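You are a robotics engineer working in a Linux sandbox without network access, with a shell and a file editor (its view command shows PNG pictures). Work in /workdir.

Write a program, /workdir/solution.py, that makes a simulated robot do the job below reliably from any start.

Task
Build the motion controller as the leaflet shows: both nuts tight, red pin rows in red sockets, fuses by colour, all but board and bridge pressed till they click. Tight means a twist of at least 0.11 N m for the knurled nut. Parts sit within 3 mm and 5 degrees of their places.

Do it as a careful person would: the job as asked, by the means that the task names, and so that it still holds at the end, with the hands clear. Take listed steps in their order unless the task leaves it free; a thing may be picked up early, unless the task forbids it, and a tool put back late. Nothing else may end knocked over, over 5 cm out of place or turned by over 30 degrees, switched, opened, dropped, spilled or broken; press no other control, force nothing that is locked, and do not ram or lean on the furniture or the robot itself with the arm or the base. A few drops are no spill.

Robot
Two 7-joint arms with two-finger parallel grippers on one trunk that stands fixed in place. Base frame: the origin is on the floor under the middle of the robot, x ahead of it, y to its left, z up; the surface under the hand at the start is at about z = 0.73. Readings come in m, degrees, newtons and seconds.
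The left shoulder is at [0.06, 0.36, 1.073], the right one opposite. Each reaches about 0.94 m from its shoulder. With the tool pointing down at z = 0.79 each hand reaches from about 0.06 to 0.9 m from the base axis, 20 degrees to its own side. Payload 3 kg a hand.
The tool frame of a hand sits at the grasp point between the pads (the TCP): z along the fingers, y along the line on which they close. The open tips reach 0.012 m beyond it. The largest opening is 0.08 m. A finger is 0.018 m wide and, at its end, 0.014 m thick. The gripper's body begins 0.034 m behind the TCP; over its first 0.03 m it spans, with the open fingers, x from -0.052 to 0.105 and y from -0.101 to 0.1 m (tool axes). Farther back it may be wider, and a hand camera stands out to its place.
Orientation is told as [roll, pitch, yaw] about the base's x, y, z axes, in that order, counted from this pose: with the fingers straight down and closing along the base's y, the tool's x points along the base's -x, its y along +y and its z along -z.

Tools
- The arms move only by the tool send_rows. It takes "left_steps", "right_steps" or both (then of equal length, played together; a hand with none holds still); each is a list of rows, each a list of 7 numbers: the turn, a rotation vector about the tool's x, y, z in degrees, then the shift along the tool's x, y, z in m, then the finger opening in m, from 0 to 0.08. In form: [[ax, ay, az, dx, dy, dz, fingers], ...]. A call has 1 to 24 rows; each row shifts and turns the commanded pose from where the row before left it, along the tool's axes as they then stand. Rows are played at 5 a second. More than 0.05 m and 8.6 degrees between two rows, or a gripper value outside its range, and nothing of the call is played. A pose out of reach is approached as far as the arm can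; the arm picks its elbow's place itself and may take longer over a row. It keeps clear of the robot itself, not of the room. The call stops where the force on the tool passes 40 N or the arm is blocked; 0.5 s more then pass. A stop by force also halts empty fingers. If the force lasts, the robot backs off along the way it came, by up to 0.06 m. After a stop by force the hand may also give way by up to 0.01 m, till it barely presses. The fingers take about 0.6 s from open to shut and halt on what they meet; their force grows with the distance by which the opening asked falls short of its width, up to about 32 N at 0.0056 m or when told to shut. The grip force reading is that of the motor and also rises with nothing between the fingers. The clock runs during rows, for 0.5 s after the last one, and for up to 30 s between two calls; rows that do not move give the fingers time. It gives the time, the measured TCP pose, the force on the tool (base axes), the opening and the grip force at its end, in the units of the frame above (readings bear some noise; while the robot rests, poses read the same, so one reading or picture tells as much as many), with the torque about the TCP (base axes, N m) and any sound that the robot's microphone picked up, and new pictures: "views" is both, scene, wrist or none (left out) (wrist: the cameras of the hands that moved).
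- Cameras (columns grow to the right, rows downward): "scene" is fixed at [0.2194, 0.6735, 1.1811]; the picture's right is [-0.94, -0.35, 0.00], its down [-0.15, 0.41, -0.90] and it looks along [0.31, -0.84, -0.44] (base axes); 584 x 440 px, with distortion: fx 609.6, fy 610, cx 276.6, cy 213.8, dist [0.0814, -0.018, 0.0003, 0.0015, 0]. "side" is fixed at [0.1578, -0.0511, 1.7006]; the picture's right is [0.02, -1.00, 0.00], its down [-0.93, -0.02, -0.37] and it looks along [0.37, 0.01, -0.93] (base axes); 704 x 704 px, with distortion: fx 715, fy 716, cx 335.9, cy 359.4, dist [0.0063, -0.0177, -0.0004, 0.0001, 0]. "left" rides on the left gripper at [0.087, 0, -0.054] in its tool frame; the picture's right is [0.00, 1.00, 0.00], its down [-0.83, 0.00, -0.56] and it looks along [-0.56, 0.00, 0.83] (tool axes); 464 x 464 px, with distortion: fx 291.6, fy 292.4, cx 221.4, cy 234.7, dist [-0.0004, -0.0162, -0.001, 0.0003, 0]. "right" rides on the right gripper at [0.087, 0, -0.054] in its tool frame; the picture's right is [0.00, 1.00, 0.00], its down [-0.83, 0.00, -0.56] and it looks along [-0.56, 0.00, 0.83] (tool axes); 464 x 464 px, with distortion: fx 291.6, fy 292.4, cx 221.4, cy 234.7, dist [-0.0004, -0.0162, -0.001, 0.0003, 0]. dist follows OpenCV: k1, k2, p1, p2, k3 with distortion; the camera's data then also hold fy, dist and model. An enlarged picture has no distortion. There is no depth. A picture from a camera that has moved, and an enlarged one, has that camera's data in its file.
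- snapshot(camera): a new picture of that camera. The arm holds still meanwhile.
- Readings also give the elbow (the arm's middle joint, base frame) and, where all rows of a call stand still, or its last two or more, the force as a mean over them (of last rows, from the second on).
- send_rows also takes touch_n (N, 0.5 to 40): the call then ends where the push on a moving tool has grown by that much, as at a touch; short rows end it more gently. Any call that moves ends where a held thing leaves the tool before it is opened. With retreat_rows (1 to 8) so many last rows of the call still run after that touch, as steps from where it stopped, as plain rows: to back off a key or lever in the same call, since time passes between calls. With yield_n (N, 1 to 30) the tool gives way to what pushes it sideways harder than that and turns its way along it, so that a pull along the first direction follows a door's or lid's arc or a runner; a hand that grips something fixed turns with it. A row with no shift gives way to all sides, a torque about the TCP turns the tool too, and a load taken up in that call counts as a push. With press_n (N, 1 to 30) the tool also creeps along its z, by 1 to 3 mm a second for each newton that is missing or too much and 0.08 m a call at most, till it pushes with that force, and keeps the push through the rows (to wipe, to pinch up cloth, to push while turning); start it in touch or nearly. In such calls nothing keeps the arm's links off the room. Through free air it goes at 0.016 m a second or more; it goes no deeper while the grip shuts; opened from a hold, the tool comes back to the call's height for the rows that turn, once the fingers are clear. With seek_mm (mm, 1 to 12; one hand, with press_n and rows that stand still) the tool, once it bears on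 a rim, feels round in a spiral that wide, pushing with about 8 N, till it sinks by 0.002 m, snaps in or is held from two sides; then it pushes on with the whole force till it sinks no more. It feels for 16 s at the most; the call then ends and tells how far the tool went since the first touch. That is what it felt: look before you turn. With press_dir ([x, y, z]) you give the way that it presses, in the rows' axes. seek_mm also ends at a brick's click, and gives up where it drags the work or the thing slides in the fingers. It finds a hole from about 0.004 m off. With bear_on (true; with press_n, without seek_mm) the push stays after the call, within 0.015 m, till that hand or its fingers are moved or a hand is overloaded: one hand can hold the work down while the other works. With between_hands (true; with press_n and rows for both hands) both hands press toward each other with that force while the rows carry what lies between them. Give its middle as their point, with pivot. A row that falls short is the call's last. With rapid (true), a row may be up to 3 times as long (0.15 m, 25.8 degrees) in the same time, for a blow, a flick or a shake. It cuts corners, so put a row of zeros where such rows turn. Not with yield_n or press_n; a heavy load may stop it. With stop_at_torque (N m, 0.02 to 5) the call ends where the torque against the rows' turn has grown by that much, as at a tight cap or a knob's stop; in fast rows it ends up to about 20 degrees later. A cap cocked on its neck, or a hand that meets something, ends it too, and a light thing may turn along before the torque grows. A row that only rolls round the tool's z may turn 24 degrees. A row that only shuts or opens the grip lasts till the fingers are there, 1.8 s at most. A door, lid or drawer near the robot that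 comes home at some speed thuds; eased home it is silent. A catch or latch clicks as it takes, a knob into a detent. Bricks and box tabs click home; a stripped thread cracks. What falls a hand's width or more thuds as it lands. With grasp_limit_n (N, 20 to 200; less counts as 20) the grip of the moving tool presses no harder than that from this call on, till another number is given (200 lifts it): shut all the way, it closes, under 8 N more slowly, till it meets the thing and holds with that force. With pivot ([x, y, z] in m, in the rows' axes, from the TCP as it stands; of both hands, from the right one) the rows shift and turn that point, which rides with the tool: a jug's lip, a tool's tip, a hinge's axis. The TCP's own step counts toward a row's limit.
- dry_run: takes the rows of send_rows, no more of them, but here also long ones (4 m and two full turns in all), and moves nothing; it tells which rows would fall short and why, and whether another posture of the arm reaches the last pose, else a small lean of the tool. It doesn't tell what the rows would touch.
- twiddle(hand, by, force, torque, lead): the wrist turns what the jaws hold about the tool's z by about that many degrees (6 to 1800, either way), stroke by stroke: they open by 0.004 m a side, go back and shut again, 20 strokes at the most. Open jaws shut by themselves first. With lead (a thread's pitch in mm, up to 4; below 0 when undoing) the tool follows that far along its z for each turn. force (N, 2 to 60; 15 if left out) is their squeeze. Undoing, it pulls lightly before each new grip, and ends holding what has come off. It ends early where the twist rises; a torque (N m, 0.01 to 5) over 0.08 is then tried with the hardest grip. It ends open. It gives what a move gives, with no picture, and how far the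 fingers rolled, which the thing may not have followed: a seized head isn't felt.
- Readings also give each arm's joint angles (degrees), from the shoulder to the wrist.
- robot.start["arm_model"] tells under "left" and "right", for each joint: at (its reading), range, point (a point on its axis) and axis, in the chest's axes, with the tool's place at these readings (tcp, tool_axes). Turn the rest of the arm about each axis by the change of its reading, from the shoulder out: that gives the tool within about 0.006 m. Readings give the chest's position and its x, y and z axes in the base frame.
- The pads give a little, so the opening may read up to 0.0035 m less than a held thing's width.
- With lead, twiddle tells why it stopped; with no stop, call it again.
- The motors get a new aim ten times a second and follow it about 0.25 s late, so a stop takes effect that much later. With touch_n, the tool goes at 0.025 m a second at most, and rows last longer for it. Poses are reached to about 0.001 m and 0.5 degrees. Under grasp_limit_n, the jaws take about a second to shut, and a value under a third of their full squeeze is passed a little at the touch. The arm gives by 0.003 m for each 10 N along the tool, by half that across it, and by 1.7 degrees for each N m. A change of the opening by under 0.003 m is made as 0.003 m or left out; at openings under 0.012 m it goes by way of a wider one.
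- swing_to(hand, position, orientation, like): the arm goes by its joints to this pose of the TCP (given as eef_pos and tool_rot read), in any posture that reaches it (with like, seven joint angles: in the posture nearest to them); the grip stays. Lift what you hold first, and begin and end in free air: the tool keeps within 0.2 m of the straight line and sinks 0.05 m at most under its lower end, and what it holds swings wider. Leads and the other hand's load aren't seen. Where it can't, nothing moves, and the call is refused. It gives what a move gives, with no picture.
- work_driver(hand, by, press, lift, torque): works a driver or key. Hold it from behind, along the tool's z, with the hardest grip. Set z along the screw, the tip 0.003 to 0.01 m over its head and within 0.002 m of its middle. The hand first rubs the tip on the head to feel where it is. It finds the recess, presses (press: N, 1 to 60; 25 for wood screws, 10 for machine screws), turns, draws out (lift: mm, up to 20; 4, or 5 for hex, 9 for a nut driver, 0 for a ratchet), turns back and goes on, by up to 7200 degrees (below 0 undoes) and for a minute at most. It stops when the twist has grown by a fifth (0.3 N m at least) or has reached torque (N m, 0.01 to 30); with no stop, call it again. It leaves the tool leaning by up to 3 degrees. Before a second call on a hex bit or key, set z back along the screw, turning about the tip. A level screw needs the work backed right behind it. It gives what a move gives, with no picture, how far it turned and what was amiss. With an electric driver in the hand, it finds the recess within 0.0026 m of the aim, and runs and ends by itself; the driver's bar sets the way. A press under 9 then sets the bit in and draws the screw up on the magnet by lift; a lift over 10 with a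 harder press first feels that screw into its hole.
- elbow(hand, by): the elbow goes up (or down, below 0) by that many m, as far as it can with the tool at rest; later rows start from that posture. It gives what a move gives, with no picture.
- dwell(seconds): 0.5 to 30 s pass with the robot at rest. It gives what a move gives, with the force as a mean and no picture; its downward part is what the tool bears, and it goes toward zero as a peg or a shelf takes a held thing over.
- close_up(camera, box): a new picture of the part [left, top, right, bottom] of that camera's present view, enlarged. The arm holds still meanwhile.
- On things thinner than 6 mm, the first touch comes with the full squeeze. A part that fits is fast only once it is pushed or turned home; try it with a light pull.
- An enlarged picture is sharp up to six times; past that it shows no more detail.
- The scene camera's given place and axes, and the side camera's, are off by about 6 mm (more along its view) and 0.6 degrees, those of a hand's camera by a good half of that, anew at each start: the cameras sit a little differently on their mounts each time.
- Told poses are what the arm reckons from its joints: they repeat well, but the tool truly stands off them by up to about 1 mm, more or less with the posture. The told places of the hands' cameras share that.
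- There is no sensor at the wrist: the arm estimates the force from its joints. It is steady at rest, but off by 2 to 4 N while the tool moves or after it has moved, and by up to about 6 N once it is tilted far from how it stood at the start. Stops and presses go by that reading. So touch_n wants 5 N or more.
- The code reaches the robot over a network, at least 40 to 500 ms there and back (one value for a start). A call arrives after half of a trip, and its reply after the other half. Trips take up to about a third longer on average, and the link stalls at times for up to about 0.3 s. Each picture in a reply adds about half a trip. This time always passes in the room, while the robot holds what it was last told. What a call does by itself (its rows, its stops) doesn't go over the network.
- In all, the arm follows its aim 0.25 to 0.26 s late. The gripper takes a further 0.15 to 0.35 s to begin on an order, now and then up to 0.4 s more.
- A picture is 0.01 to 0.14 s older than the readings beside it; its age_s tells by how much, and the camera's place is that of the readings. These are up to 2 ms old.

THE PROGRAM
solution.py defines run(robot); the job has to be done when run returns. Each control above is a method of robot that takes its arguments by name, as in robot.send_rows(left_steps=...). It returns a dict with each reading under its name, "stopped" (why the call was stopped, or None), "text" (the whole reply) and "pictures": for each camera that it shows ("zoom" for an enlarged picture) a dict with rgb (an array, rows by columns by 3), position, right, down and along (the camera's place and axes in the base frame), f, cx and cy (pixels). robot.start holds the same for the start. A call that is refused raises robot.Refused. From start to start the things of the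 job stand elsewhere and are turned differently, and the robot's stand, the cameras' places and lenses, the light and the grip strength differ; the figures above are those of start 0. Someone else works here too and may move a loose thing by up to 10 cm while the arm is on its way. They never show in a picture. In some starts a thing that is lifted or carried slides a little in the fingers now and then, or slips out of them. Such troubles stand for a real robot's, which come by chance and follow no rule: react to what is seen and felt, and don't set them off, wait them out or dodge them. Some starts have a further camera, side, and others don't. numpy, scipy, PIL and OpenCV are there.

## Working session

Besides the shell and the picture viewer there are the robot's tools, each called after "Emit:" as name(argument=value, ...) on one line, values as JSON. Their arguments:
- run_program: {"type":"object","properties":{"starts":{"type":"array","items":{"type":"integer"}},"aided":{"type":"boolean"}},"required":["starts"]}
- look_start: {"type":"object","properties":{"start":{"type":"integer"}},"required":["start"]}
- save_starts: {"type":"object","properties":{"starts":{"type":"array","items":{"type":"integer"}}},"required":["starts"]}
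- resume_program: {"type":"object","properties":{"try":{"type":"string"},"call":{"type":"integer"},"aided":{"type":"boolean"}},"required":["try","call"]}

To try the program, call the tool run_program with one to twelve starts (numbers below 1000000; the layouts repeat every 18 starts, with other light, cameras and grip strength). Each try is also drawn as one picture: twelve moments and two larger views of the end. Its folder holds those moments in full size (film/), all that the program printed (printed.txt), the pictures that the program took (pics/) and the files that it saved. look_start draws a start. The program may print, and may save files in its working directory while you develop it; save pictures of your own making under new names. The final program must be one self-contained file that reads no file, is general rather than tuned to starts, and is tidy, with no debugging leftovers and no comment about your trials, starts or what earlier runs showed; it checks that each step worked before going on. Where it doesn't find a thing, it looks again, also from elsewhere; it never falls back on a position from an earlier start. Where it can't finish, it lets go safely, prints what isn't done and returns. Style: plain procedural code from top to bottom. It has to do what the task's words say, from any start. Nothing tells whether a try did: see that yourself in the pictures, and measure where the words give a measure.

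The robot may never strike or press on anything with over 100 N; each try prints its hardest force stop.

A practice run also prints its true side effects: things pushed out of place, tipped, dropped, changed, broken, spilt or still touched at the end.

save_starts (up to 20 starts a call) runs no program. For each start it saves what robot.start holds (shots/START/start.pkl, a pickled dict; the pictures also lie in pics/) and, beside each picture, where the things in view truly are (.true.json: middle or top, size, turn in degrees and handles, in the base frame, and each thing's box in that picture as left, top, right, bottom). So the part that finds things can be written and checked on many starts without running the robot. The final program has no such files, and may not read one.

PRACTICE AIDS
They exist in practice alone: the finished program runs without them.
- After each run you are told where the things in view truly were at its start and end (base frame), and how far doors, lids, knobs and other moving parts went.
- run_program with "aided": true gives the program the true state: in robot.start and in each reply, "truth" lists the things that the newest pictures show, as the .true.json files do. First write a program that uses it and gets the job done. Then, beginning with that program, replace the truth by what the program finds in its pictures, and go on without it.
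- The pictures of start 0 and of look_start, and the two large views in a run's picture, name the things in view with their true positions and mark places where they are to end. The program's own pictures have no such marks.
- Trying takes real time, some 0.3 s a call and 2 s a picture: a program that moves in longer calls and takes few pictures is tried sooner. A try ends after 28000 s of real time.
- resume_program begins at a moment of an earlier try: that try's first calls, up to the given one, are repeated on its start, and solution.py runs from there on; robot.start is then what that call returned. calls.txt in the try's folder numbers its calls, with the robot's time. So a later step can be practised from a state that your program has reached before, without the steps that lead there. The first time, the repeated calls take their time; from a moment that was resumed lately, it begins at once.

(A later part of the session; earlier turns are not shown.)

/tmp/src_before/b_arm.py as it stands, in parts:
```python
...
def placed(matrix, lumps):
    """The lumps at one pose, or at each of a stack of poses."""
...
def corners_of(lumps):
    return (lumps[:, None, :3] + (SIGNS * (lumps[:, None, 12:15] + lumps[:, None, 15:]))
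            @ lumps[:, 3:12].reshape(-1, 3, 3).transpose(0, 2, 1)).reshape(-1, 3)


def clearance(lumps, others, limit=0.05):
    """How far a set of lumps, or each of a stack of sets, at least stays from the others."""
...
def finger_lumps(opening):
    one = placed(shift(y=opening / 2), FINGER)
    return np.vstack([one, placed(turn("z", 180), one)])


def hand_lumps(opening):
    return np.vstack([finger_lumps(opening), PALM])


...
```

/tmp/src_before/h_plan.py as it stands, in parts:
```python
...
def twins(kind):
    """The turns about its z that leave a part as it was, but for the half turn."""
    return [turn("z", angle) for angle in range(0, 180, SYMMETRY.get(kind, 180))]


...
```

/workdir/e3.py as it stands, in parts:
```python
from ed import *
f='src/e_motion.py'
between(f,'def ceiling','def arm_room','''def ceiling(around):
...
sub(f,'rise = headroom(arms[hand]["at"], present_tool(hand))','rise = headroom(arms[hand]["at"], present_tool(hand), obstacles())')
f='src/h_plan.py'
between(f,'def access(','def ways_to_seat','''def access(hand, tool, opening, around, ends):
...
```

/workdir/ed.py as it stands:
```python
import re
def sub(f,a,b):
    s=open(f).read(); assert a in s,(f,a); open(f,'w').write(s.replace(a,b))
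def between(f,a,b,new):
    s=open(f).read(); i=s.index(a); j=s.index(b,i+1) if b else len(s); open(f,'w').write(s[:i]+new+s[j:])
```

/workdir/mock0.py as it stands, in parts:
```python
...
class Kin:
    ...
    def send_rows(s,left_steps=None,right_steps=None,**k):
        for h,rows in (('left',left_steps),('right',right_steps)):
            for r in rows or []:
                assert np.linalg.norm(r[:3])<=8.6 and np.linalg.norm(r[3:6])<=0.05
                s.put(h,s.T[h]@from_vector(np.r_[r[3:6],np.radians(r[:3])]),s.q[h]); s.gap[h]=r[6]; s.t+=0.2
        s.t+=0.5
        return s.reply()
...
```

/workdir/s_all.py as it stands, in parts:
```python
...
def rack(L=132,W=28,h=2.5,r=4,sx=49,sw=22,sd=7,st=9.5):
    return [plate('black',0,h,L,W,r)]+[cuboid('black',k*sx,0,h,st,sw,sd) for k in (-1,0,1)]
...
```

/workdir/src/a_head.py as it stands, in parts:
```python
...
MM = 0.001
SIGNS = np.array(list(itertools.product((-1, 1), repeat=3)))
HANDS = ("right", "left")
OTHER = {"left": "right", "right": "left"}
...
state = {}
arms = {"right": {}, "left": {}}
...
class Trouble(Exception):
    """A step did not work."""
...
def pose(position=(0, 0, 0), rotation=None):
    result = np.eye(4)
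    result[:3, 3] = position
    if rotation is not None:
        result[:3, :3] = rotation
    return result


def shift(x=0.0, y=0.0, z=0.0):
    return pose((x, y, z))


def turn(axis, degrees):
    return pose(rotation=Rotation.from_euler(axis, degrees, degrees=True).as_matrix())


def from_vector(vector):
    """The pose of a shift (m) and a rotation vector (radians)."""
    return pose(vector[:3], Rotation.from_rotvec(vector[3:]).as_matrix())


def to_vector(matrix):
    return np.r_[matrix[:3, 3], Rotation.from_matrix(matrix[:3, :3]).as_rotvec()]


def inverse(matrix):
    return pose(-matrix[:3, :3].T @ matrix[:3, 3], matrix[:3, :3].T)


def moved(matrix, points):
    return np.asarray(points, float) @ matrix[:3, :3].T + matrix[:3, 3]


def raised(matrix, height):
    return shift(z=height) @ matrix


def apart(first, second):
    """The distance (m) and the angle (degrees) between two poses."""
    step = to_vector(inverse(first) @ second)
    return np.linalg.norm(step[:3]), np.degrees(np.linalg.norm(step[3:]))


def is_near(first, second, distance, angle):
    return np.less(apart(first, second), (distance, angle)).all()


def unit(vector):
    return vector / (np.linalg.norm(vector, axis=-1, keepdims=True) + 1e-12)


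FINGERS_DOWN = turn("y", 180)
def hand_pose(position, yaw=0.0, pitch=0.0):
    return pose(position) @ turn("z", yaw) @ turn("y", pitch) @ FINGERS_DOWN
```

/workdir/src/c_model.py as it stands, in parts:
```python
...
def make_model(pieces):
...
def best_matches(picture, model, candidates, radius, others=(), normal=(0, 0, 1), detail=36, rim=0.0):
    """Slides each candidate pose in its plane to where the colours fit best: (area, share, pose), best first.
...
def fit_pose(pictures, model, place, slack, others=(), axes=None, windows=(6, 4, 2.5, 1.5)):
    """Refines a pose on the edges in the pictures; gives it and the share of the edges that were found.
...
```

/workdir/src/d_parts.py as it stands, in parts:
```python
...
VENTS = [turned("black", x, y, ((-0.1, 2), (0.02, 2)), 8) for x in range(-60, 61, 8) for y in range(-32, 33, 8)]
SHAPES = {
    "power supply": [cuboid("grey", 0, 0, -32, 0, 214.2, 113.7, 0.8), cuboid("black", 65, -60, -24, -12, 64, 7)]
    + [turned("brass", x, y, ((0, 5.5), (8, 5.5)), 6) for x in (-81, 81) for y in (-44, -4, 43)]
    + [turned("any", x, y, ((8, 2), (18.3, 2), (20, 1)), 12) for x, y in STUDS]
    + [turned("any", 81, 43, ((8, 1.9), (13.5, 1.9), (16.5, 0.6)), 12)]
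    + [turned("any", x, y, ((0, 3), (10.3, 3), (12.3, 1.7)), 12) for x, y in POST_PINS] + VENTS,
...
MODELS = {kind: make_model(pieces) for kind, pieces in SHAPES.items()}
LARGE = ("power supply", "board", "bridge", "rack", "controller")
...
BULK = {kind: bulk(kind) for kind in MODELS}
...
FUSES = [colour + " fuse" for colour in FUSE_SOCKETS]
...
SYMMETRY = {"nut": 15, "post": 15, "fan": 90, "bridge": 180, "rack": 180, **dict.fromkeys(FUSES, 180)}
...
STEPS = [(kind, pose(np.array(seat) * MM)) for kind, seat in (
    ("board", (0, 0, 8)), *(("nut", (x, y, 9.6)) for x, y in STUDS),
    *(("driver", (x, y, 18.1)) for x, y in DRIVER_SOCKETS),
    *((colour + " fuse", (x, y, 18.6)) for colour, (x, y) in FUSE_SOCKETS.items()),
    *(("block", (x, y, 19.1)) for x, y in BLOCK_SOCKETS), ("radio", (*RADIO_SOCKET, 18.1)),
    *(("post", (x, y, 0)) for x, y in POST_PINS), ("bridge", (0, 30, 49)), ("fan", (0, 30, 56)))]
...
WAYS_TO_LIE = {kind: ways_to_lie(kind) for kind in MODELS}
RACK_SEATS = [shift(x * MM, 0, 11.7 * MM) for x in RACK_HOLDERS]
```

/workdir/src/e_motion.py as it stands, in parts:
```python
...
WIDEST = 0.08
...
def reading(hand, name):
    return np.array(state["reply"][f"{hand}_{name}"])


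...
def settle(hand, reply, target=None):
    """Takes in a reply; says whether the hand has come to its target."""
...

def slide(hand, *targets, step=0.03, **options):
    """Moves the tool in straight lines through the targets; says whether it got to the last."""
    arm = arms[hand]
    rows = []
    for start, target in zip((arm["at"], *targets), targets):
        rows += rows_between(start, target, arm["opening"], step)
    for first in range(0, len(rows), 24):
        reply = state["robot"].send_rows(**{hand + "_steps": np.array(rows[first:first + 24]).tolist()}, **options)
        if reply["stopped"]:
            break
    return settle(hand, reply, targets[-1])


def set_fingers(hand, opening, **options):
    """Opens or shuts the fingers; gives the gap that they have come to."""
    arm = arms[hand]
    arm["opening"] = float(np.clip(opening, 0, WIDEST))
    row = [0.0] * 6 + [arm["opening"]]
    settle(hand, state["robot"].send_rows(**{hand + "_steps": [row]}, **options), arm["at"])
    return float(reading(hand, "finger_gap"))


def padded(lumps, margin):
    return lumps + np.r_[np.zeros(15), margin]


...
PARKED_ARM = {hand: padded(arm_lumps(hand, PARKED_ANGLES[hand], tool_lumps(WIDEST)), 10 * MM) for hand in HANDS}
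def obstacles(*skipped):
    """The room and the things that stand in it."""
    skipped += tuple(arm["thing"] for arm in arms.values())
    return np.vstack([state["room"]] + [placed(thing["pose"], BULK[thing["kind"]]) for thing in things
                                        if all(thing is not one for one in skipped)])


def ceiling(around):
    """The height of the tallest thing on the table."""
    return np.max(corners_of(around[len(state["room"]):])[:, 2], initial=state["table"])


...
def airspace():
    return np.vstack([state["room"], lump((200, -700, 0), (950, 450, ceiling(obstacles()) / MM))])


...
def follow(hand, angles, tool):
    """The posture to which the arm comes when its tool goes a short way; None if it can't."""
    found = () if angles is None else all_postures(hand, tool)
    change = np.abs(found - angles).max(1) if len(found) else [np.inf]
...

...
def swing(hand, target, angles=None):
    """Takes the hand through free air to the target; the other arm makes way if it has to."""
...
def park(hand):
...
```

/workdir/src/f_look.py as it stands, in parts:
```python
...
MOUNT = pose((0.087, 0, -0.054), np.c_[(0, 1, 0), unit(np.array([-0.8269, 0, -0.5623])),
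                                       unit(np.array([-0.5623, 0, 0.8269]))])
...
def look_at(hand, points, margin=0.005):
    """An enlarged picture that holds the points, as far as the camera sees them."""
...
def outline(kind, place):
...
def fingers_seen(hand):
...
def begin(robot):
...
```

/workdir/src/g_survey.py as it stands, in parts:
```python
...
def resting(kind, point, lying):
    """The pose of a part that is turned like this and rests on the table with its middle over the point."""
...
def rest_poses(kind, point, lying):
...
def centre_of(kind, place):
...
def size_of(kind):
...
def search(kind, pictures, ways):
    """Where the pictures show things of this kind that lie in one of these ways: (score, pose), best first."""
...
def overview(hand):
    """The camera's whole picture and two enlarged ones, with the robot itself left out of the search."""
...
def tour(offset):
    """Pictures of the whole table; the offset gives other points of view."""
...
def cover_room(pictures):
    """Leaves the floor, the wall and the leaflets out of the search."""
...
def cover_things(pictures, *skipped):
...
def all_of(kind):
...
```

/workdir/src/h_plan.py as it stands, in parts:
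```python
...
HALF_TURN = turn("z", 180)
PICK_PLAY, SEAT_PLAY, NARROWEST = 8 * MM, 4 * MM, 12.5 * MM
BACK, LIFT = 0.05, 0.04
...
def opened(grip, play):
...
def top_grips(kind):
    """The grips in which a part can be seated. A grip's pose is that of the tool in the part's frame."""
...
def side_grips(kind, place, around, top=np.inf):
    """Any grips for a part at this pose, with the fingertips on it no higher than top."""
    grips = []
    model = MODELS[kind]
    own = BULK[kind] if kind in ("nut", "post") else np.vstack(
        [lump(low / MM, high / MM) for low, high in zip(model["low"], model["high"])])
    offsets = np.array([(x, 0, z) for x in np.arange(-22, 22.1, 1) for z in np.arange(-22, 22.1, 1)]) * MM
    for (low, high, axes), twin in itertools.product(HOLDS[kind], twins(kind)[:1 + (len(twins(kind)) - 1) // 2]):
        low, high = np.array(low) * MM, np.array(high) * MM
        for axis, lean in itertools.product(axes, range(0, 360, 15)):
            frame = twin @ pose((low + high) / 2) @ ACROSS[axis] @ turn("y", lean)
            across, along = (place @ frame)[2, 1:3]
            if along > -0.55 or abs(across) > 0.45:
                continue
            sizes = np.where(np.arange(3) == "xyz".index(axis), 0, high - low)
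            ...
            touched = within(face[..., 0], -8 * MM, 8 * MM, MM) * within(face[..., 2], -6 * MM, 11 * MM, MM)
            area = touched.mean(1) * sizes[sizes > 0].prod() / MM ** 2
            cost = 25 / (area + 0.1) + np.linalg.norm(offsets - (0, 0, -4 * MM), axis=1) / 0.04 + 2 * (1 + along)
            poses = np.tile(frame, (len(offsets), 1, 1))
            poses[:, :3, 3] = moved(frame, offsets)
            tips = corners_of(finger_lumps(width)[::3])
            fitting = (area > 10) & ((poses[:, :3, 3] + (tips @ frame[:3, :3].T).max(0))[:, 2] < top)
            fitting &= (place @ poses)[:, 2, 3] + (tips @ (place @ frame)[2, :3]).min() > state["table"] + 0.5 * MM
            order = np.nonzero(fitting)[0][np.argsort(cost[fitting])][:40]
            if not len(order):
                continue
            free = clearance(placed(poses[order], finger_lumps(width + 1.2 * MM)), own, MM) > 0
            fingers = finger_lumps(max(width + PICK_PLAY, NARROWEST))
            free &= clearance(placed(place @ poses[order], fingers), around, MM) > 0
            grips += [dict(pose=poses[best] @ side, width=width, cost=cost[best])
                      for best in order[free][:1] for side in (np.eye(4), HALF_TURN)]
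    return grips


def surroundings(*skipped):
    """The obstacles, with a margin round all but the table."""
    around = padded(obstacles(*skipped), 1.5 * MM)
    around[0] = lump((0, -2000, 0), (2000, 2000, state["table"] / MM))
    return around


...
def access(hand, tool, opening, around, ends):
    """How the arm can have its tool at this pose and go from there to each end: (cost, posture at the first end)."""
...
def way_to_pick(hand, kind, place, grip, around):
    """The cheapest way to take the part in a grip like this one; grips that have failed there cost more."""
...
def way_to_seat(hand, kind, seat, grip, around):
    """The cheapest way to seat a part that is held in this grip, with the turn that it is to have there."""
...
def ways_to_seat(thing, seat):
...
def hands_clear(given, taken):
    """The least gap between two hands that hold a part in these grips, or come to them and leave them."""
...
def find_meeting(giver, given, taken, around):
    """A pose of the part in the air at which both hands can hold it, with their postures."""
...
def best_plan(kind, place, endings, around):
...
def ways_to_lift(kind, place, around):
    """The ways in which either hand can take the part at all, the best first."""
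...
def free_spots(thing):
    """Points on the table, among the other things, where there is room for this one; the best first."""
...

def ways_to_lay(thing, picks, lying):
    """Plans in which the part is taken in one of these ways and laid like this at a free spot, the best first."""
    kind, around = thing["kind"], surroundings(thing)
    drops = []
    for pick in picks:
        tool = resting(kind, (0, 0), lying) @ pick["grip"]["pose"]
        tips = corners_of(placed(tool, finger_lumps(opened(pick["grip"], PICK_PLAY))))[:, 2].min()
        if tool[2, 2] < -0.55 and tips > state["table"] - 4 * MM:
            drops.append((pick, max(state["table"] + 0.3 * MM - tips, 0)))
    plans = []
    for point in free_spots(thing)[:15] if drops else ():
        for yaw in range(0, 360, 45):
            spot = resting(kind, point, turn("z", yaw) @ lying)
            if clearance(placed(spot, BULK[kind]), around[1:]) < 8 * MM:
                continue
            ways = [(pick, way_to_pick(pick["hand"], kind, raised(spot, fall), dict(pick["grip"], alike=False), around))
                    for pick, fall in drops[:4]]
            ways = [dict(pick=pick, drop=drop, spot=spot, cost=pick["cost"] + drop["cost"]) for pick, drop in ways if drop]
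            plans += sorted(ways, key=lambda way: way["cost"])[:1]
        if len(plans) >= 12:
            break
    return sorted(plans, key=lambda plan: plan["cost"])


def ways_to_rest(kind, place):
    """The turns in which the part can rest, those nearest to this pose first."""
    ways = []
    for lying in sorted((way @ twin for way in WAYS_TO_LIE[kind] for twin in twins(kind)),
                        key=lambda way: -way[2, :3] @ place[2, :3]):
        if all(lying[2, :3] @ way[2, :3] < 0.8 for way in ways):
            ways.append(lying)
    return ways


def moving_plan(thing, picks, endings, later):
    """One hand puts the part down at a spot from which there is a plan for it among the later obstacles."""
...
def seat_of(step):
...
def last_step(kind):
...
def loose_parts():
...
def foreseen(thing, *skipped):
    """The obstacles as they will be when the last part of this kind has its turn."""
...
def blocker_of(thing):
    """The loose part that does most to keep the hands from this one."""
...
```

View /workdir/v/a.jpg

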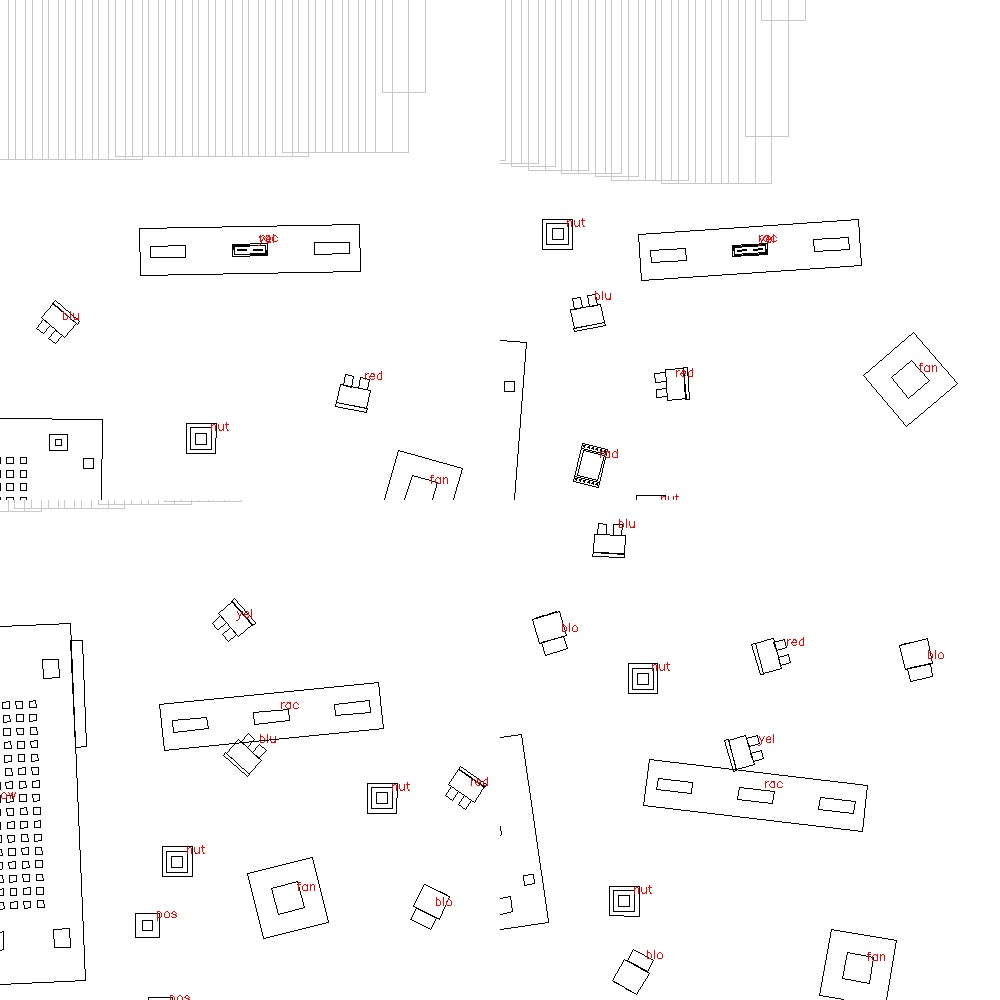

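```bash
cd /workdir && export OMP_NUM_THREADS=1 OPENBLAS_NUM_THREADS=1 && cat > e4.py <<'E'
from ed import *
f='src/h_plan.py'
sub(f,'''            order = np.nonzero(fitting)[0][np.argsort(cost[fitting])][:40]
            if not len(order):
                continue
            free = clearance(placed(poses[order], finger_lumps(width + 1.2 * MM)), own, MM) > 0
            fingers = finger_lumps(max(width + PICK_PLAY, NARROWEST))
            free &= clearance(placed(place @ poses[order], fingers), around, MM) > 0
            grips += [dict(pose=poses[best] @ side, width=width, cost=cost[best])
                      for best in order[free][:1] for side in (np.eye(4), HALF_TURN)]
''','''            order = np.nonzero(fitting)[0][np.argsort(cost[fitting])][:400]
            for poses_now, fingers, others in ((place @ poses, max(width + PICK_PLAY, NARROWEST), near),
                                               (poses, width + 1.2 * MM, own)):
                if len(order):
                    order = order[clearance(placed(poses_now[order], finger_lumps(fingers)), others, MM) > 0][:40]
            grips += [dict(pose=poses[best] @ side, width=width, cost=cost[best])
                      for best in order[:1] for side in (np.eye(4), HALF_TURN)]
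''')
sub(f,'''    offsets = np.array([(x, 0, z) for x''','''    near = around[clearance(around[:, None], placed(place, BULK[kind]), 0.06) < 0.06]
    offsets = np.array([(x, 0, z) for x''')
sub(f,'''    """The obstacles, with a margin round all but the table."""
    around = padded(obstacles(*skipped), 1.5 * MM)
''','''    """The obstacles, with a margin round all but the table and what lies flat on it."""
    around = obstacles(*skipped)
    around[corners_of(around)[:, 2].reshape(-1, 8).max(1) > state["table"] + 4 * MM, 15] += 1.5 * MM
''')
between(f,'def ways_to_lay','def ways_to_rest','''def release_pose(kind, lying, grip):
    """How a held part is let go to rest like this, with the tool not too flat; and how far it then sinks."""
    tilt = Rotation.align_vectors([(0, 0, -1)], [(lying @ grip["pose"])[:3, 2]])[0].as_rotvec()
    excess = max(np.linalg.norm(tilt) - np.radians(50), 0)
    release = resting(kind, (0, 0), from_vector(np.r_[0, 0, 0, unit(tilt) * excess]) @ lying)
    tips = corners_of(placed(release @ grip["pose"], finger_lumps(opened(grip, PICK_PLAY))))[:, 2].min()
    release = raised(release, max(state["table"] + 0.3 * MM - tips, 0))
    return release, centre_of(kind, release)[2] - centre_of(kind, resting(kind, (0, 0), lying))[2] + excess * 0.01


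def ways_to_lay(thing, picks, lying, most=0.016):
    """Plans in which the part is taken in one of these ways and laid like this at a free spot, the best first."""
    kind, around = thing["kind"], surroundings(thing)
    drops = [(pick, *release_pose(kind, lying, pick["grip"])) for pick in picks]
    drops = sorted(((pick["cost"] + fall / (2 * MM), pick, release) for pick, release, fall in drops if fall < most),
                   key=lambda drop: drop[0])
    plans = []
    for point in free_spots(thing)[:15] if drops else ():
        for yaw in range(0, 360, 45):
            there = shift(*point[:2]) @ turn("z", yaw)
            spot = there @ resting(kind, (0, 0), lying)
            if clearance(placed(spot, BULK[kind]), around[1:]) < 8 * MM:
                continue
            ways = [(cost, pick, way_to_pick(pick["hand"], kind, there @ release, dict(pick["grip"], alike=False), around),
                     there @ release) for cost, pick, release in drops[:4]]
            ways = [dict(pick=pick, drop=drop, release=release, spot=spot, cost=cost + drop["cost"])
                    for cost, pick, drop, release in ways if drop]
            plans += sorted(ways, key=lambda way: way["cost"])[:1]
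        if len(plans) >= 12:
            break
    return sorted(plans, key=lambda plan: plan["cost"])


''')
E
python3 e4.py; cat > src/i_measure.py <<'E'
# ---------------------------------------------------------------------------------------------
# Measuring parts from near by
# ---------------------------------------------------------------------------------------------

SURE = 0.42


def joined():
    """The power supply and all that is seated on it."""
    return [thing for thing in things if thing["seated"] or thing["kind"] == "power supply"]


def scene_round(thing, hand):
    """What may hide the thing or lie behind it: the fingers and the things near it."""
    centre = centre_of(thing["kind"], thing["pose"])
    own = joined() if thing["kind"] == "controller" else [thing]
    near = [other for other in things if all(other is not one for one in own) and not other["lost"]
            and np.linalg.norm(centre_of(other["kind"], other["pose"]) - centre)
            < 0.04 + (size_of(other["kind"]) + size_of(thing["kind"])) / 2]
    hands = [one for one in HANDS if one == hand or np.linalg.norm(arms[one]["at"][:3, 3] - centre) < 0.1]
    return [fingers_seen(one) for one in hands] + [(MODELS[other["kind"]], other["pose"]) for other in near]


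def spun(kind, place, rotation):
    """The pose after a turn, given in the base frame, about the part's middle."""
    centre = centre_of(kind, place)
    return pose(centre) @ rotation @ pose(-centre) @ place


def identify(pictures, thing, hand, candidates, radius, slack, axes=None, normal=(0, 0, 1), tries=2):
    """The pose, at or near the first or another candidate, that fits the pictures best: (pose, score, merit)."""
    model, others = MODELS[thing["kind"]], scene_round(thing, hand)
    detail = 130 if thing["kind"] in LARGE else 50
    matches = best_matches(pictures[-1], model, candidates, radius, others, normal, detail)[:tries] if radius else []
    fits = []
    for guess in candidates[:1] + [match[2] for match in matches]:
        place, edges = fit_pose(pictures, model, guess, slack, others, axes, windows=(8, 6, 4, 2.5, 1.5))
        colours = best_matches(pictures[-1], model, [place], 0, others, normal, detail)[0][1]
        fits.append((place, edges * np.clip(0.75 + colours, 0.4, 1), edges + colours / 2))
    return max(fits, key=lambda fit: fit[2])


def measure_loose(hand, thing, earlier=()):
    """The pose of a part that rests on the table, and the pictures; None if it isn't where it was."""
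    kind, place = thing["kind"], thing["pose"]
    reach = 0.003 if earlier else 0.012
    pictures = [*earlier, look_at(hand, outline(kind, place), reach + 0.003)]
    round_part = SYMMETRY.get(kind) == 15 and abs(place[2, 2]) > 0.9
    turns = (0,) if earlier or round_part else (0, 2, -2, 4, -4, 6, -6, 8, -8) if kind in LARGE else range(0, 360, 10)
    candidates = [spun(kind, place, turn("z", angle)) for angle in turns]
    if kind not in (*SYMMETRY, *LARGE):
        candidates += [candidate @ HALF_TURN for candidate in candidates]
    place, score, _ = identify(pictures, thing, hand, candidates, reach, (3, 3, 0.5, 0.6, 0.6, 6))
    return (place if score > SURE else None), pictures


def stand_over(point, height, yaw):
    """Takes a free hand to where its camera looks down at the point; gives the hand."""
    level = max(point[2] + height, ceiling(obstacles()) + 0.04)
    for back in (0.0, 0.05, 0.1):
        for hand in HANDS if point[1] < 0.05 else HANDS[::-1]:
            tool = hand_pose((point[0] - back, point[1], level), yaw)
            room = np.vstack([padded(airspace(), 5 * MM), PARKED_ARM[OTHER[hand]]])
            found = not arms[hand]["thing"] and access(hand, tool, WIDEST, room, [tool])
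            if found:
                if arms[OTHER[hand]]["thing"]:
                    park(OTHER[hand])
                swing(hand, tool, found[1])
                if arms[hand]["opening"] < WIDEST:
                    set_fingers(hand, WIDEST)
                return hand
    raise Trouble("no hand can look at that place")


def measure_anew(thing, guess):
    """Looks from two sides at a part that may lie in any way near this pose; says whether it is there."""
    kind, centre = thing["kind"], centre_of(thing["kind"], guess)
    pictures = []
    for yaw in (-35, 35):
        hand = stand_over(centre, 0.2 if kind in LARGE else 0.07, yaw)
        pictures.append(look_at(hand, outline(kind, guess), 0.012))
    groups = [[guess]] + [rest_poses(kind, centre, lying) for lying in WAYS_TO_LIE[kind]]
    if kind in FUSES:
        held = [rack["pose"] @ seat for rack in all_of("rack") for seat in RACK_SEATS]
        groups += [[place] for place in held if np.linalg.norm(place[:3, 3] - centre) < 0.025]
    before, thing["pose"] = thing["pose"], guess
    fits = [identify(pictures, thing, hand, group, 0.012, (3, 3, 3, 8, 8, 8)) for group in groups]
    place, score, _ = max(fits, key=lambda fit: fit[2])
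    thing["pose"] = place if score > SURE else before
    return score > SURE


def find_again(thing):
    """Looks for a part that isn't as it was: where it should be, round about, and all over the table."""
    kind, centre = thing["kind"], centre_of(thing["kind"], thing["pose"])
    thing["lost"] = True
    for offset in (None, (0, 0), (0.03, 0.07)):
        pictures = tour(offset) if offset else [
            picture for yaw in (-20, 20) for picture in overview(stand_over(centre - (0.05, 0, 0), 0.24, yaw))]
        cover_room(pictures)
        cover_things(pictures, thing)
        guesses = [place for score, place in search(kind, pictures, WAYS_TO_LIE[kind])[:3] if score > 0.2]
        for guess in guesses + ([] if offset else [thing["pose"]]):
            if measure_anew(thing, guess):
                thing["lost"] = False
                return
    raise Trouble(f"the {kind} can't be found")


def measure_held(hand, across=None):
    """Finds how the part sits in the fingers, with a picture from the side if there is one; says if it is there."""
    arm = arms[hand]
    thing = arm["thing"]
    picture = look_at(hand, outline(thing["kind"], arm["at"] @ arm["held"]), 0.008)
    tool = arm["at"]
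    thing["pose"] = tool @ arm["held"]
    angles = (0, 3, -3) if thing["kind"] in LARGE else (0, 7, -7, 15, -15) + (25, -25, 35, -35, 50, -50) * bool(across)
    candidates = [spun(thing["kind"], thing["pose"], pose(rotation=(tool @ turn("y", angle) @ inverse(tool))[:3, :3]))
                  for angle in angles]
    if across:
        fit = identify([picture, across], thing, hand, candidates, 0.01, (3, 0.3, 3, 1, 8, 1), tool[:3, :3], tool[:3, 1])
    else:
        fit = identify([picture], thing, hand, candidates, 0.007, (0.5, 0.3, 3, 1, 4, 1), tool[:3, :3], tool[:3, 0])
    if fit[1] > SURE:
        thing["pose"], arm["held"] = fit[0], inverse(tool) @ fit[0]
    return fit[1] > SURE


def look_across(hand):
    """The other hand's camera measures the held part from the side, against the fingers that hold it."""
    other, arm = OTHER[hand], arms[hand]
    thing = arm["thing"]
    views = [turn("z", side) @ shift(z=0.012) @ turn("x", 100) @ turn("z", roll) @ shift(z=-0.17) @ inverse(MOUNT)
             for side in (0, 180) for roll in range(0, 360, 30)]
    views = [view for view in views if clearance(placed(view, hand_lumps(WIDEST)), hand_lumps(0.04)) > 0.025]
    for view in sorted(views, key=lambda view: -view[2, 2]):
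        meeting = find_meeting(hand, dict(pose=np.eye(4)), dict(pose=view @ shift(z=BACK)), surroundings())
        if meeting:
            break
    else:
        raise Trouble("the hands can't meet")
    swing(hand, meeting["place"], meeting["angles"][hand])
    swing(other, meeting["place"] @ view, meeting["angles"][other])
    fingers, tool = fingers_seen(hand)
    picture = look_at(other, np.vstack([outline(thing["kind"], tool @ arm["held"]), moved(tool, [(0, 0, -0.012)])]), 0.009)
    fits = [fit_pose([picture], fingers, tool @ shift(x * MM, 0, z * MM), (2, 1, 2, 0.3, 0.3, 0.3), axes=tool[:3, :3],
                     windows=(10, 6, 4, 2.5, 1.5)) for x in (-4, -2, 0, 2, 4) for z in (-4, -2, 0, 2, 4)]
    seen, share = max(fits, key=lambda fit: fit[1])
    found = measure_held(hand, dict(picture, pose=tool @ inverse(seen) @ picture["pose"]) if share > 0.3 else None)
    park(other)
    if not found:
        raise Trouble(f"the {thing['kind']} is not seen in the hand")


def controller():
    """What has been built so far, as one thing."""
    supply, parts = all_of("power supply")[0], [thing for thing in things if thing["seated"]]
    pieces = SHAPES["power supply"][:-len(VENTS) if parts else None]
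    pieces += [(colour, moved(inverse(supply["pose"]) @ thing["pose"], points * MM) / MM) for thing in parts
               for colour, points in SHAPES[thing["kind"]] if points[:, 2].max() > 0]
    if len(pieces) != len(MODELS.get("controller", dict(colour=()))["colour"]):
        MODELS["controller"] = make_model(pieces)
    return dict(kind="controller", pose=supply["pose"])


def move_controller(place):
    change = place @ inverse(all_of("power supply")[0]["pose"])
    for thing in joined():
        thing["pose"] = change @ thing["pose"]


def find_controller():
    """Finds the power supply, with what is on it, and which way round it stands: where it was, or round about."""
    for reach, height, spread in ((0.02, 0.17, 6), (0.11, 0.28, 30), (0.11, 0.24, 90)):
        whole, pictures = controller(), []
        for aside in (0.05, -0.05):
            hand = stand_over(whole["pose"][:3, 3] + (-0.03, aside, 0), height, 0)
            pictures.append(look_at(hand, outline("controller", whole["pose"]), reach))
            candidates = [whole["pose"]] + [spun("controller", whole["pose"], turn("z", half + angle))
                                            for half in (0, 180) for angle in np.arange(-spread, spread + 1, 2)]
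            place, score, _ = identify(pictures, whole, hand, candidates, reach, (3, 3, 1, 0.3, 0.3, 2), tries=4)
            if score > SURE:
                whole["pose"], reach, spread = place, 0.02, 2
        if score > SURE:
            return move_controller(place)
    raise Trouble("the power supply can't be found")


def measure_controller(hand, seat, reach):
    """Measures the controller again, with a closer look at a seat; says whether it is where it was."""
    whole = controller()
    pictures = [look_at(hand, outline("controller", whole["pose"]))]
    if reach < 0.002 and not (arms[hand]["thing"] and arms[hand]["thing"]["kind"] in LARGE):
        pictures.append(look_at(hand, moved(seat, SIGNS * (0.028, 0.028, 0.005))))
    place, score, _ = identify(pictures[::-1], whole, hand, [whole["pose"]], reach, (2, 2, 1, 0.2, 0.2, 0.7))
    if score > SURE:
        move_controller(place)
    return score > SURE


E
cat > src/j_handle.py <<'E'
# ---------------------------------------------------------------------------------------------
# Picking parts up, passing them over and putting them down
# ---------------------------------------------------------------------------------------------

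def is_holding(hand, width):
    gap = float(reading(hand, "finger_gap"))
    return max(width - 4.5 * MM, 1.2 * MM) < gap < width + 2 * MM


def check_held(hand):
    """Measures the part in the hand, from the side too if it isn't seen as it was."""
    arm = arms[hand]
    kind = arm["thing"]["kind"]
    if not is_holding(hand, arm["width"]):
        raise Trouble(f"the {kind} has left the hand")
    if not measure_held(hand):
        raise Trouble(f"the {kind} is not seen in the hand")


def close_on(hand, thing, place, grip):
    """Shuts the fingers on a part."""
    arm = arms[hand]
    held = inverse(arm["at"]) @ place
    set_fingers(hand, 0)
    if not is_holding(hand, grip["width"]):
        set_fingers(hand, max(opened(grip, PICK_PLAY), float(reading(hand, "finger_gap")) + SEAT_PLAY))
        back_off(hand)
        raise Trouble(f"the fingers missed the {thing['kind']}")
    # The pads bring the part to their middle and square it up.
    error = to_vector(held @ grip["pose"]) * (1, 0, 1, 0, 1, 0)
    arm.update(thing=thing, held=from_vector(error) @ inverse(grip["pose"]), width=grip["width"])


def let_go(hand, play):
    arm = arms[hand]
    set_fingers(hand, max(opened(arm, play), float(reading(hand, "finger_gap")) + play))
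    arm.update(thing=None, held=None)


def back_off(hand, distance=BACK):
    tool = arms[hand]["at"]
    slide(hand, tool @ shift(z=-0.012), tool @ shift(z=-distance), step=0.015)


def nearest_twin(kind, place, expected):
    return min((place @ twin for twin in twins(kind)), key=lambda one: apart(one, expected)[1])


def pick(thing, way):
    """Takes the part off the table; says False if it lies otherwise than the plan supposed."""
    hand, grip, kind, planned = way["hand"], way["grip"], thing["kind"], thing["pose"]
    state["tried"].append((hand, planned @ grip["pose"]))
    swing(hand, way["start"], way["angles"])
    set_fingers(hand, opened(grip, PICK_PLAY))
    pictures = ()
    for back in (0.02, 0.0):
        place, pictures = measure_loose(hand, thing, pictures)
        if place is None:
            slide(hand, way["start"])
            find_again(thing)
            return False
        thing["pose"] = nearest_twin(kind, place, planned)
        tool = thing["pose"] @ grip["pose"]
        if not is_near(thing["pose"], planned, 0.006, 8):
            state["tried"].pop()
            slide(hand, way["start"])
            return False
        if back:
            slide(hand, tool @ shift(z=-back))
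    slide(hand, tool, step=0.007, touch_n=8)
    thing["lost"] = True
    close_on(hand, thing, thing["pose"], grip)
    thing["lost"] = False
    slide(hand, raised(tool, 0.008), tool @ inverse(planned @ grip["pose"]) @ way["out"], step=0.015)
    check_held(hand)
    return True


def put_down(plan):
    way = plan["drop"]
    hand = way["hand"]
    arm = arms[hand]
    thing = arm["thing"]
    swing(hand, way["out"], follow(hand, way["angles"], way["out"]))
    measure_held(hand)
    tool = plan["release"] @ inverse(arm["held"])
    if not is_near(tool, plan["release"] @ way["grip"]["pose"], 0.006, 10):
        tool = plan["release"] @ way["grip"]["pose"]
    slide(hand, raised(tool, 0.014), step=0.02, touch_n=8)
    slide(hand, raised(tool, -0.002), step=0.002, touch_n=5)
    let_go(hand, PICK_PLAY)
    thing["pose"] = plan["spot"]
    back_off(hand, np.linalg.norm((way["start"] - tool)[:3, 3]))


def pass_over(giver, taken, meeting):
    """The other hand takes the part out of the giver's fingers."""
    taker, thing = OTHER[giver], arms[giver]["thing"]
    kind = thing["kind"]
    swing(giver, meeting["place"] @ inverse(arms[giver]["held"]), meeting["angles"][giver])
    check_held(giver)
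    if hands_clear(dict(pose=inverse(arms[giver]["held"]), width=arms[giver]["width"]), taken) < 1.5 * MM:
        raise Trouble(f"the {kind} sits too deep in the fingers")
    set_fingers(taker, opened(taken, PICK_PLAY))
    swing(taker, thing["pose"] @ taken["pose"] @ shift(z=-BACK), meeting["angles"][taker])
    pictures = []
    for reach, back in ((0.008, 0.02), (0.003, 0.0)):
        pictures.append(look_at(taker, outline(kind, thing["pose"]), reach + 0.003))
        axes = arms[taker]["at"][:3, :3]
        place, score, _ = identify(pictures, thing, taker, [thing["pose"]], reach, (2, 2, 1.5, 1.5, 1.5, 1.5), axes,
                                   axes[:, 2])
        if score <= SURE:
            back_off(taker)
            raise Trouble(f"the {kind} is not seen in the other hand")
        thing["pose"] = place
        slide(taker, place @ taken["pose"] @ shift(z=-back), step=0.015 if back else 0.007, touch_n=None if back else 8)
    close_on(taker, thing, place, taken)
    let_go(giver, PICK_PLAY)
    back_off(giver)
    if kind in FUSES and is_holding(taker, taken["width"]):
        return look_across(taker)
    park(giver)
    check_held(taker)


def relocate(thing, depth=0):
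    """Moves a part to where there is a plan for it; first moves what keeps the hands from it."""
    kind = thing["kind"]
    for _ in range(4):
        picks = ways_to_lift(kind, thing["pose"], surroundings(thing))
        if not picks:
            blocker = blocker_of(thing)
            if blocker is None or depth > 1:
                break
            relocate(blocker, depth + 1)
            continue
        plan = moving_plan(thing, picks, ways_to_seat(thing, seat_of(last_step(kind))), foreseen(thing))
        if plan is None:
            break
        if pick(thing, plan["pick"]):
            return put_down(plan)
    thing["lost"] = True
    raise Trouble(f"the {kind} can't be moved")


def make_room():
    """Has a closer look at fuses by the rack, and moves the parts that the growing controller would hem in."""
    for thing in loose_parts():
        lumps = placed(thing["pose"], BULK[thing["kind"]])
        gaps = {kind: clearance(lumps, placed(all_of(kind)[0]["pose"], BULK[kind]), 0.2) for kind in ("rack", "power supply")}
        if thing["kind"] in FUSES and gaps["rack"] < 0.005:
            measure_anew(thing, thing["pose"])
        if gaps["power supply"] < 0.12:
            picks = ways_to_lift(thing["kind"], thing["pose"], foreseen(thing, *loose_parts()))
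            if not any(way["cost"] < 6 for way in picks):
                relocate(thing)


def recover():
    """Lays down what the hands still hold, and finds the parts that are astray."""
    for hand, arm in arms.items():
        thing = arm["thing"]
        if thing is None:
            continue
        kind, grip = thing["kind"], dict(pose=inverse(arm["held"]), width=arm["width"], cost=0)
        if reading(hand, "finger_gap") > 1.2 * MM:
            hanging = FINGERS_DOWN @ arm["held"]
            ways = sorted(ways_to_rest(kind, hanging), key=lambda lying: release_pose(kind, lying, grip)[1])
            plans = ways_to_lay(thing, [dict(hand=hand, grip=grip, cost=0)], ways[0], most=0.05)
            if not plans:
                raise Trouble(f"there is no room to lay the {kind} down")
            put_down(plans[0])
        else:
            thing["pose"] = resting(kind, arm["at"][:2, 3], WAYS_TO_LIE[kind][0])
            let_go(hand, PICK_PLAY)
        thing["lost"] = True
    for thing in things:
        if thing["lost"]:
            find_again(thing)


def fetch(step):
    """Gets a part for this step into a hand, in a grip in which it can be seated; gives the way to its seat."""
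    kind = STEPS[step][0]
    for _ in range(8):
        loose = [thing for thing in all_of(kind) if not thing["seated"]]
        endings = ways_to_seat(loose[0], seat_of(step))
        if not endings:
            raise Trouble(f"no hand reaches the seat of the {kind}")
        for thing in loose:
            plan = best_plan(kind, thing["pose"], endings, surroundings(thing))
            if plan:
                break
        else:
            relocate(loose[0])
            continue
        if pick(thing, plan["pick"]):
            if "meeting" in plan:
                pass_over(plan["pick"]["hand"], plan["taken"], plan["meeting"])
            return plan["ending"]
    raise Trouble(f"the {kind} could not be taken")


E
cat > src/k_seat.py <<'E'
# ---------------------------------------------------------------------------------------------
# Seating parts
# ---------------------------------------------------------------------------------------------

# How far above its seat a part begins to meet what it is seated on, and how near it comes once it has entered (mm).
ENTRY = {"board": (12, 1.5), "nut": (10.4, 6.5), "driver": (6, 3.2), "block": (8, 3.5), "radio": (6, 3.2),
         "post": (12.3, 4.5), "bridge": (10.3, 1.8), "fan": (6, 3.2), **dict.fromkeys(FUSES, (6.5, 3.5))}
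NUT_HEIGHT = 4.1 * MM


def height_over(hand, tool):
    return arms[hand]["at"][2, 3] - tool[2, 3]


def push_down(hand, force, **options):
    arm = arms[hand]
    down = (arm["at"][:3, :3].T @ (0, 0, -1)).tolist()
    rows = {hand + "_steps": [[0.0] * 6 + [arm["opening"]]] * 6}
    settle(hand, state["robot"].send_rows(**rows, press_n=force, press_dir=down, **options))


def bring_over(step, way):
    """Brings the part in the hand just above its seat; gives the tool's pose once it is home, or None if in doubt."""
    hand = way["hand"]
    arm = arms[hand]
    entry = ENTRY[arm["thing"]["kind"]][0] * MM
    swing(hand, way["start"], way["angles"])
    before = arm["held"]
    for reach, height in ((0.006, entry + 0.006), (0.0, entry + 0.002)):
        check_held(hand)
        if not is_near(before, arm["held"], 0.002, 5):
            return None
        if not measure_controller(hand, seat_of(step), reach):
            find_controller()
            return None
        home = seat_of(step) @ way["twin"] @ inverse(arm["held"])
        slide(hand, raised(home, height), step=0.015 if reach else 0.003)
    return home


def enter(step, way):
    """Lowers the part into its seat, measuring again where it meets a rim; gives the tool's pose once it is home."""
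    hand = way["hand"]
    arm = arms[hand]
    kind = arm["thing"]["kind"]
    entry, entered = np.array(ENTRY[kind]) * MM
    for attempt in range(4):
        if attempt and kind not in LARGE:
            look_across(hand)
        grip = dict(pose=inverse(arm["held"]), width=arm["width"], cost=0)
        tool = seat_of(step) @ way["twin"] @ grip["pose"]
        if not is_near(raised(tool, way["start"][2, 3] - tool[2, 3]), way["start"], 0.008, 10):
            way = way_to_seat(hand, kind, seat_of(step), grip, surroundings())
            if way is None:
                break
        home = bring_over(step, way)
        if home is None:
            continue
        state["heard"] = ""
        slide(hand, raised(home, -0.002), step=0.002, touch_n=5)
        if attempt and height_over(hand, home) > entered:
            push_down(hand, 8, seek_mm=2.5)
        if height_over(hand, home) < entered and is_holding(hand, arm["width"]):
            return home
        slide(hand, raised(arm["at"], 0.02))
    raise Trouble(f"the {kind} does not go into its seat")


def has_clicked():
    return "snap" in state["heard"] or "click" in state["heard"]


def press_in_fingers(hand, home):
    """Presses the held part down with growing force, till it clicks or slides in the fingers."""
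    for force in (14, 21, 27):
        if not has_clicked() and height_over(hand, home) > -1.5 * MM:
            push_down(hand, force)


def press_on_top(hand, thing):
    """Presses a part that has been let go with the tips of the shut fingers, till it clicks."""
    top = moved(thing["pose"], (0, 0, MODELS[thing["kind"]]["high"][:, 2].max()))
    tool = pose(top, arms[hand]["at"][:3, :3]) @ shift(z=-11.5 * MM)
    slide(hand, raised(tool, 0.015))
    set_fingers(hand, 0)
    slide(hand, raised(tool, -0.002), step=0.002, touch_n=5)
    for force in (16, 23, 30):
        if not has_clicked():
            push_down(hand, force)
    slide(hand, raised(tool, 0.02))


def height_seen(hand, thing, slack):
    """How far above its seat the camera sees a part that has been let go; None if it isn't seen there."""
    picture = look_at(hand, outline(thing["kind"], thing["pose"]), 0.006)
    candidates = [raised(thing["pose"], height * MM) for height in (0, 1.5, 3, 4.5)]
    fits = [identify([picture], thing, hand, [place], 0, slack) for place in candidates]
    place, score, _ = max(fits, key=lambda fit: fit[2])
    return place[2, 3] - thing["pose"][2, 3] if score > SURE else None


def tighten(hand, thing, step, home):
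    """Turns the nut down its stud till the twist rises, and checks that it has come down."""
    arm = arms[hand]
    for degrees in (1000, 850, 500, 500, 500, 500, 500):
        level = raised(seat_of(step) @ top_grips("nut")[0]["pose"], NUT_HEIGHT)
        slide(hand, pose(level[:3, 3]) @ pose(rotation=min(
            ((level @ twin)[:3, :3] for twin in twins("nut")), key=lambda axes: -np.trace(axes.T @ arm["at"][:3, :3]))))
        reply = state["robot"].twiddle(hand=hand, by=degrees, force=15, lead=0.05, torque=0.2)
        settle(hand, reply)
        arm["opening"] = float(reading(hand, "finger_gap"))
        measure_controller(hand, seat_of(step), 0.004)
        thing["pose"] = seat_of(step)
        if "torque" in (reply["stopped"] or ""):
            height = height_seen(hand, thing, (0.2, 0.2, 3, 0.2, 0.2, 0.1))
            if height is None or height < 1.5 * MM:
                return
    raise Trouble("the nut does not get tight")


def seat_part(step, way):
    hand = way["hand"]
    arm = arms[hand]
    thing = arm["thing"]
    kind = thing["kind"]
    home = enter(step, way)
    if kind not in ("board", "bridge", "nut"):
        press_in_fingers(hand, home)
    let_go(hand, PICK_PLAY if kind == "nut" else SEAT_PLAY)
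    thing.update(pose=seat_of(step), lost=False)
    if kind == "nut":
        tighten(hand, thing, step, home)
    slide(hand, raised(arm["at"], 0.012), raised(arm["at"], 0.03), step=0.015)
    if kind in LARGE:
        height = height_seen(hand, thing, (0.5, 0.5, 3, 1, 1, 0.5))
        if height is None or height > 2 * MM:
            thing["lost"] = True
            raise Trouble(f"the {kind} does not lie on its seat")
    elif kind != "nut" and not has_clicked():
        press_on_top(hand, thing)
        if not has_clicked():
            thing["lost"] = True
            raise Trouble(f"the {kind} has not clicked")
    thing["seated"] = True


# ---------------------------------------------------------------------------------------------
# The job
# ---------------------------------------------------------------------------------------------

def carry_out(step):
    seat_part(step, fetch(step))


def persist(action, *arguments):
    """Tries an action several times, putting things right in between."""
    for attempt in range(6):
        try:
            recover()
            return action(*arguments)
        except Trouble as trouble:
            if attempt == 5:
                raise
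            print(f"Trying again: {trouble}.")


def clear_hands():
    """Lays down or lets go what the hands hold and takes them away from the work."""
    for thing in things:
        thing["lost"] = False
    for action, *arguments in ((recover,), (park, "right"), (park, "left")):
        try:
            action(*arguments)
        except Trouble as trouble:
            print(f"While clearing the hands: {trouble}.")


def run(robot):
    begin(robot)
    done = 0
    try:
        for action in (survey, find_controller, make_room):
            persist(action)
        for step in range(len(STEPS)):
            persist(carry_out, step)
            done += 1
        print("The motion controller is built.")
    except Trouble as trouble:
        print(f"Stopped: {trouble}. Not done: " + ", ".join(kind for kind, _ in STEPS[done:]) + ".")
    clear_hands()
E
python3 - <<'E'
from ed import *
sub('src/e_motion.py','''        reply = state["robot"].send_rows(**{hand + "_steps": np.array(rows[first:first + 24]).tolist()}, **options)
''','''        reply = state["robot"].send_rows(**{hand + "_steps": np.array(rows[first:first + 24]).tolist()},
                                         **(dict(touch_n=touch_n) if touch_n else {}))
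''')
sub('src/e_motion.py','def slide(hand, *targets, step=0.03, **options):','def slide(hand, *targets, step=0.03, touch_n=None):')
sub('src/e_motion.py','def set_fingers(hand, opening, **options):','def set_fingers(hand, opening):')
sub('src/e_motion.py','''[row]}, **options), arm["at"])''','''[row]}), arm["at"])''')
E
python3 -c "from lib import *"; python3 t7.py 0 17 9 14
```

```text
0: boa:R0 nut:R0 nut:R0 dri:R>4 dri:R>4 dri:L>4 dri:R>4 dri:R>3 dri:L>3 red:R>6 blu:mrL>6 yel:mrL>6 blo:L>4 blo:L>4 [pos mr] blo:mrL>5(15s) rad:R4l18 pos:L2l15 pos:R0 bri:R1 fan:R1 70s
17: early blu mr boa:R0 nut:R0 nut:R0 dri:R>3 dri:R>7 dri:L>4 dri:L>4 dri:R>4 dri:L>3 red:R>6 blu:L>6 yel:mrR>6 blo:L>7 blo:R>7 blo:mrL>4 rad:R1 pos:L2l15 pos:L2 bri:R1 fan:R3l15 51s
9: [pos mr] [yel mr] [fan mr] early blu BLOCKED boa:L1 nut:R0 nut:R0 dri:L>6 dri:R>3 dri:L>4 dri:R>5 dri:L>3 dri:mrL>3 red:mrL>6 blu:BLOCKEDBLOCKEDBLOCKEDNOPLAN yel:L>6 blo:R>4 blo:R>5 blo:mrL>4 rad:R2 pos:R0 pos:R0 bri:R0 fan:R1 55s
14: boa:L1 nut:R0 nut:R0 dri:L>3 dri:L>3 dri:R>6 dri:L>4 dri:mrL>3 dri:mlL>3 red:R>6 blu:mrL>6 yel:mrL>6 blo:R>3 blo:R>5 blo:mrR>3 rad:R2 pos:R1 pos:R1 bri:R1 fan:R2 50s
```

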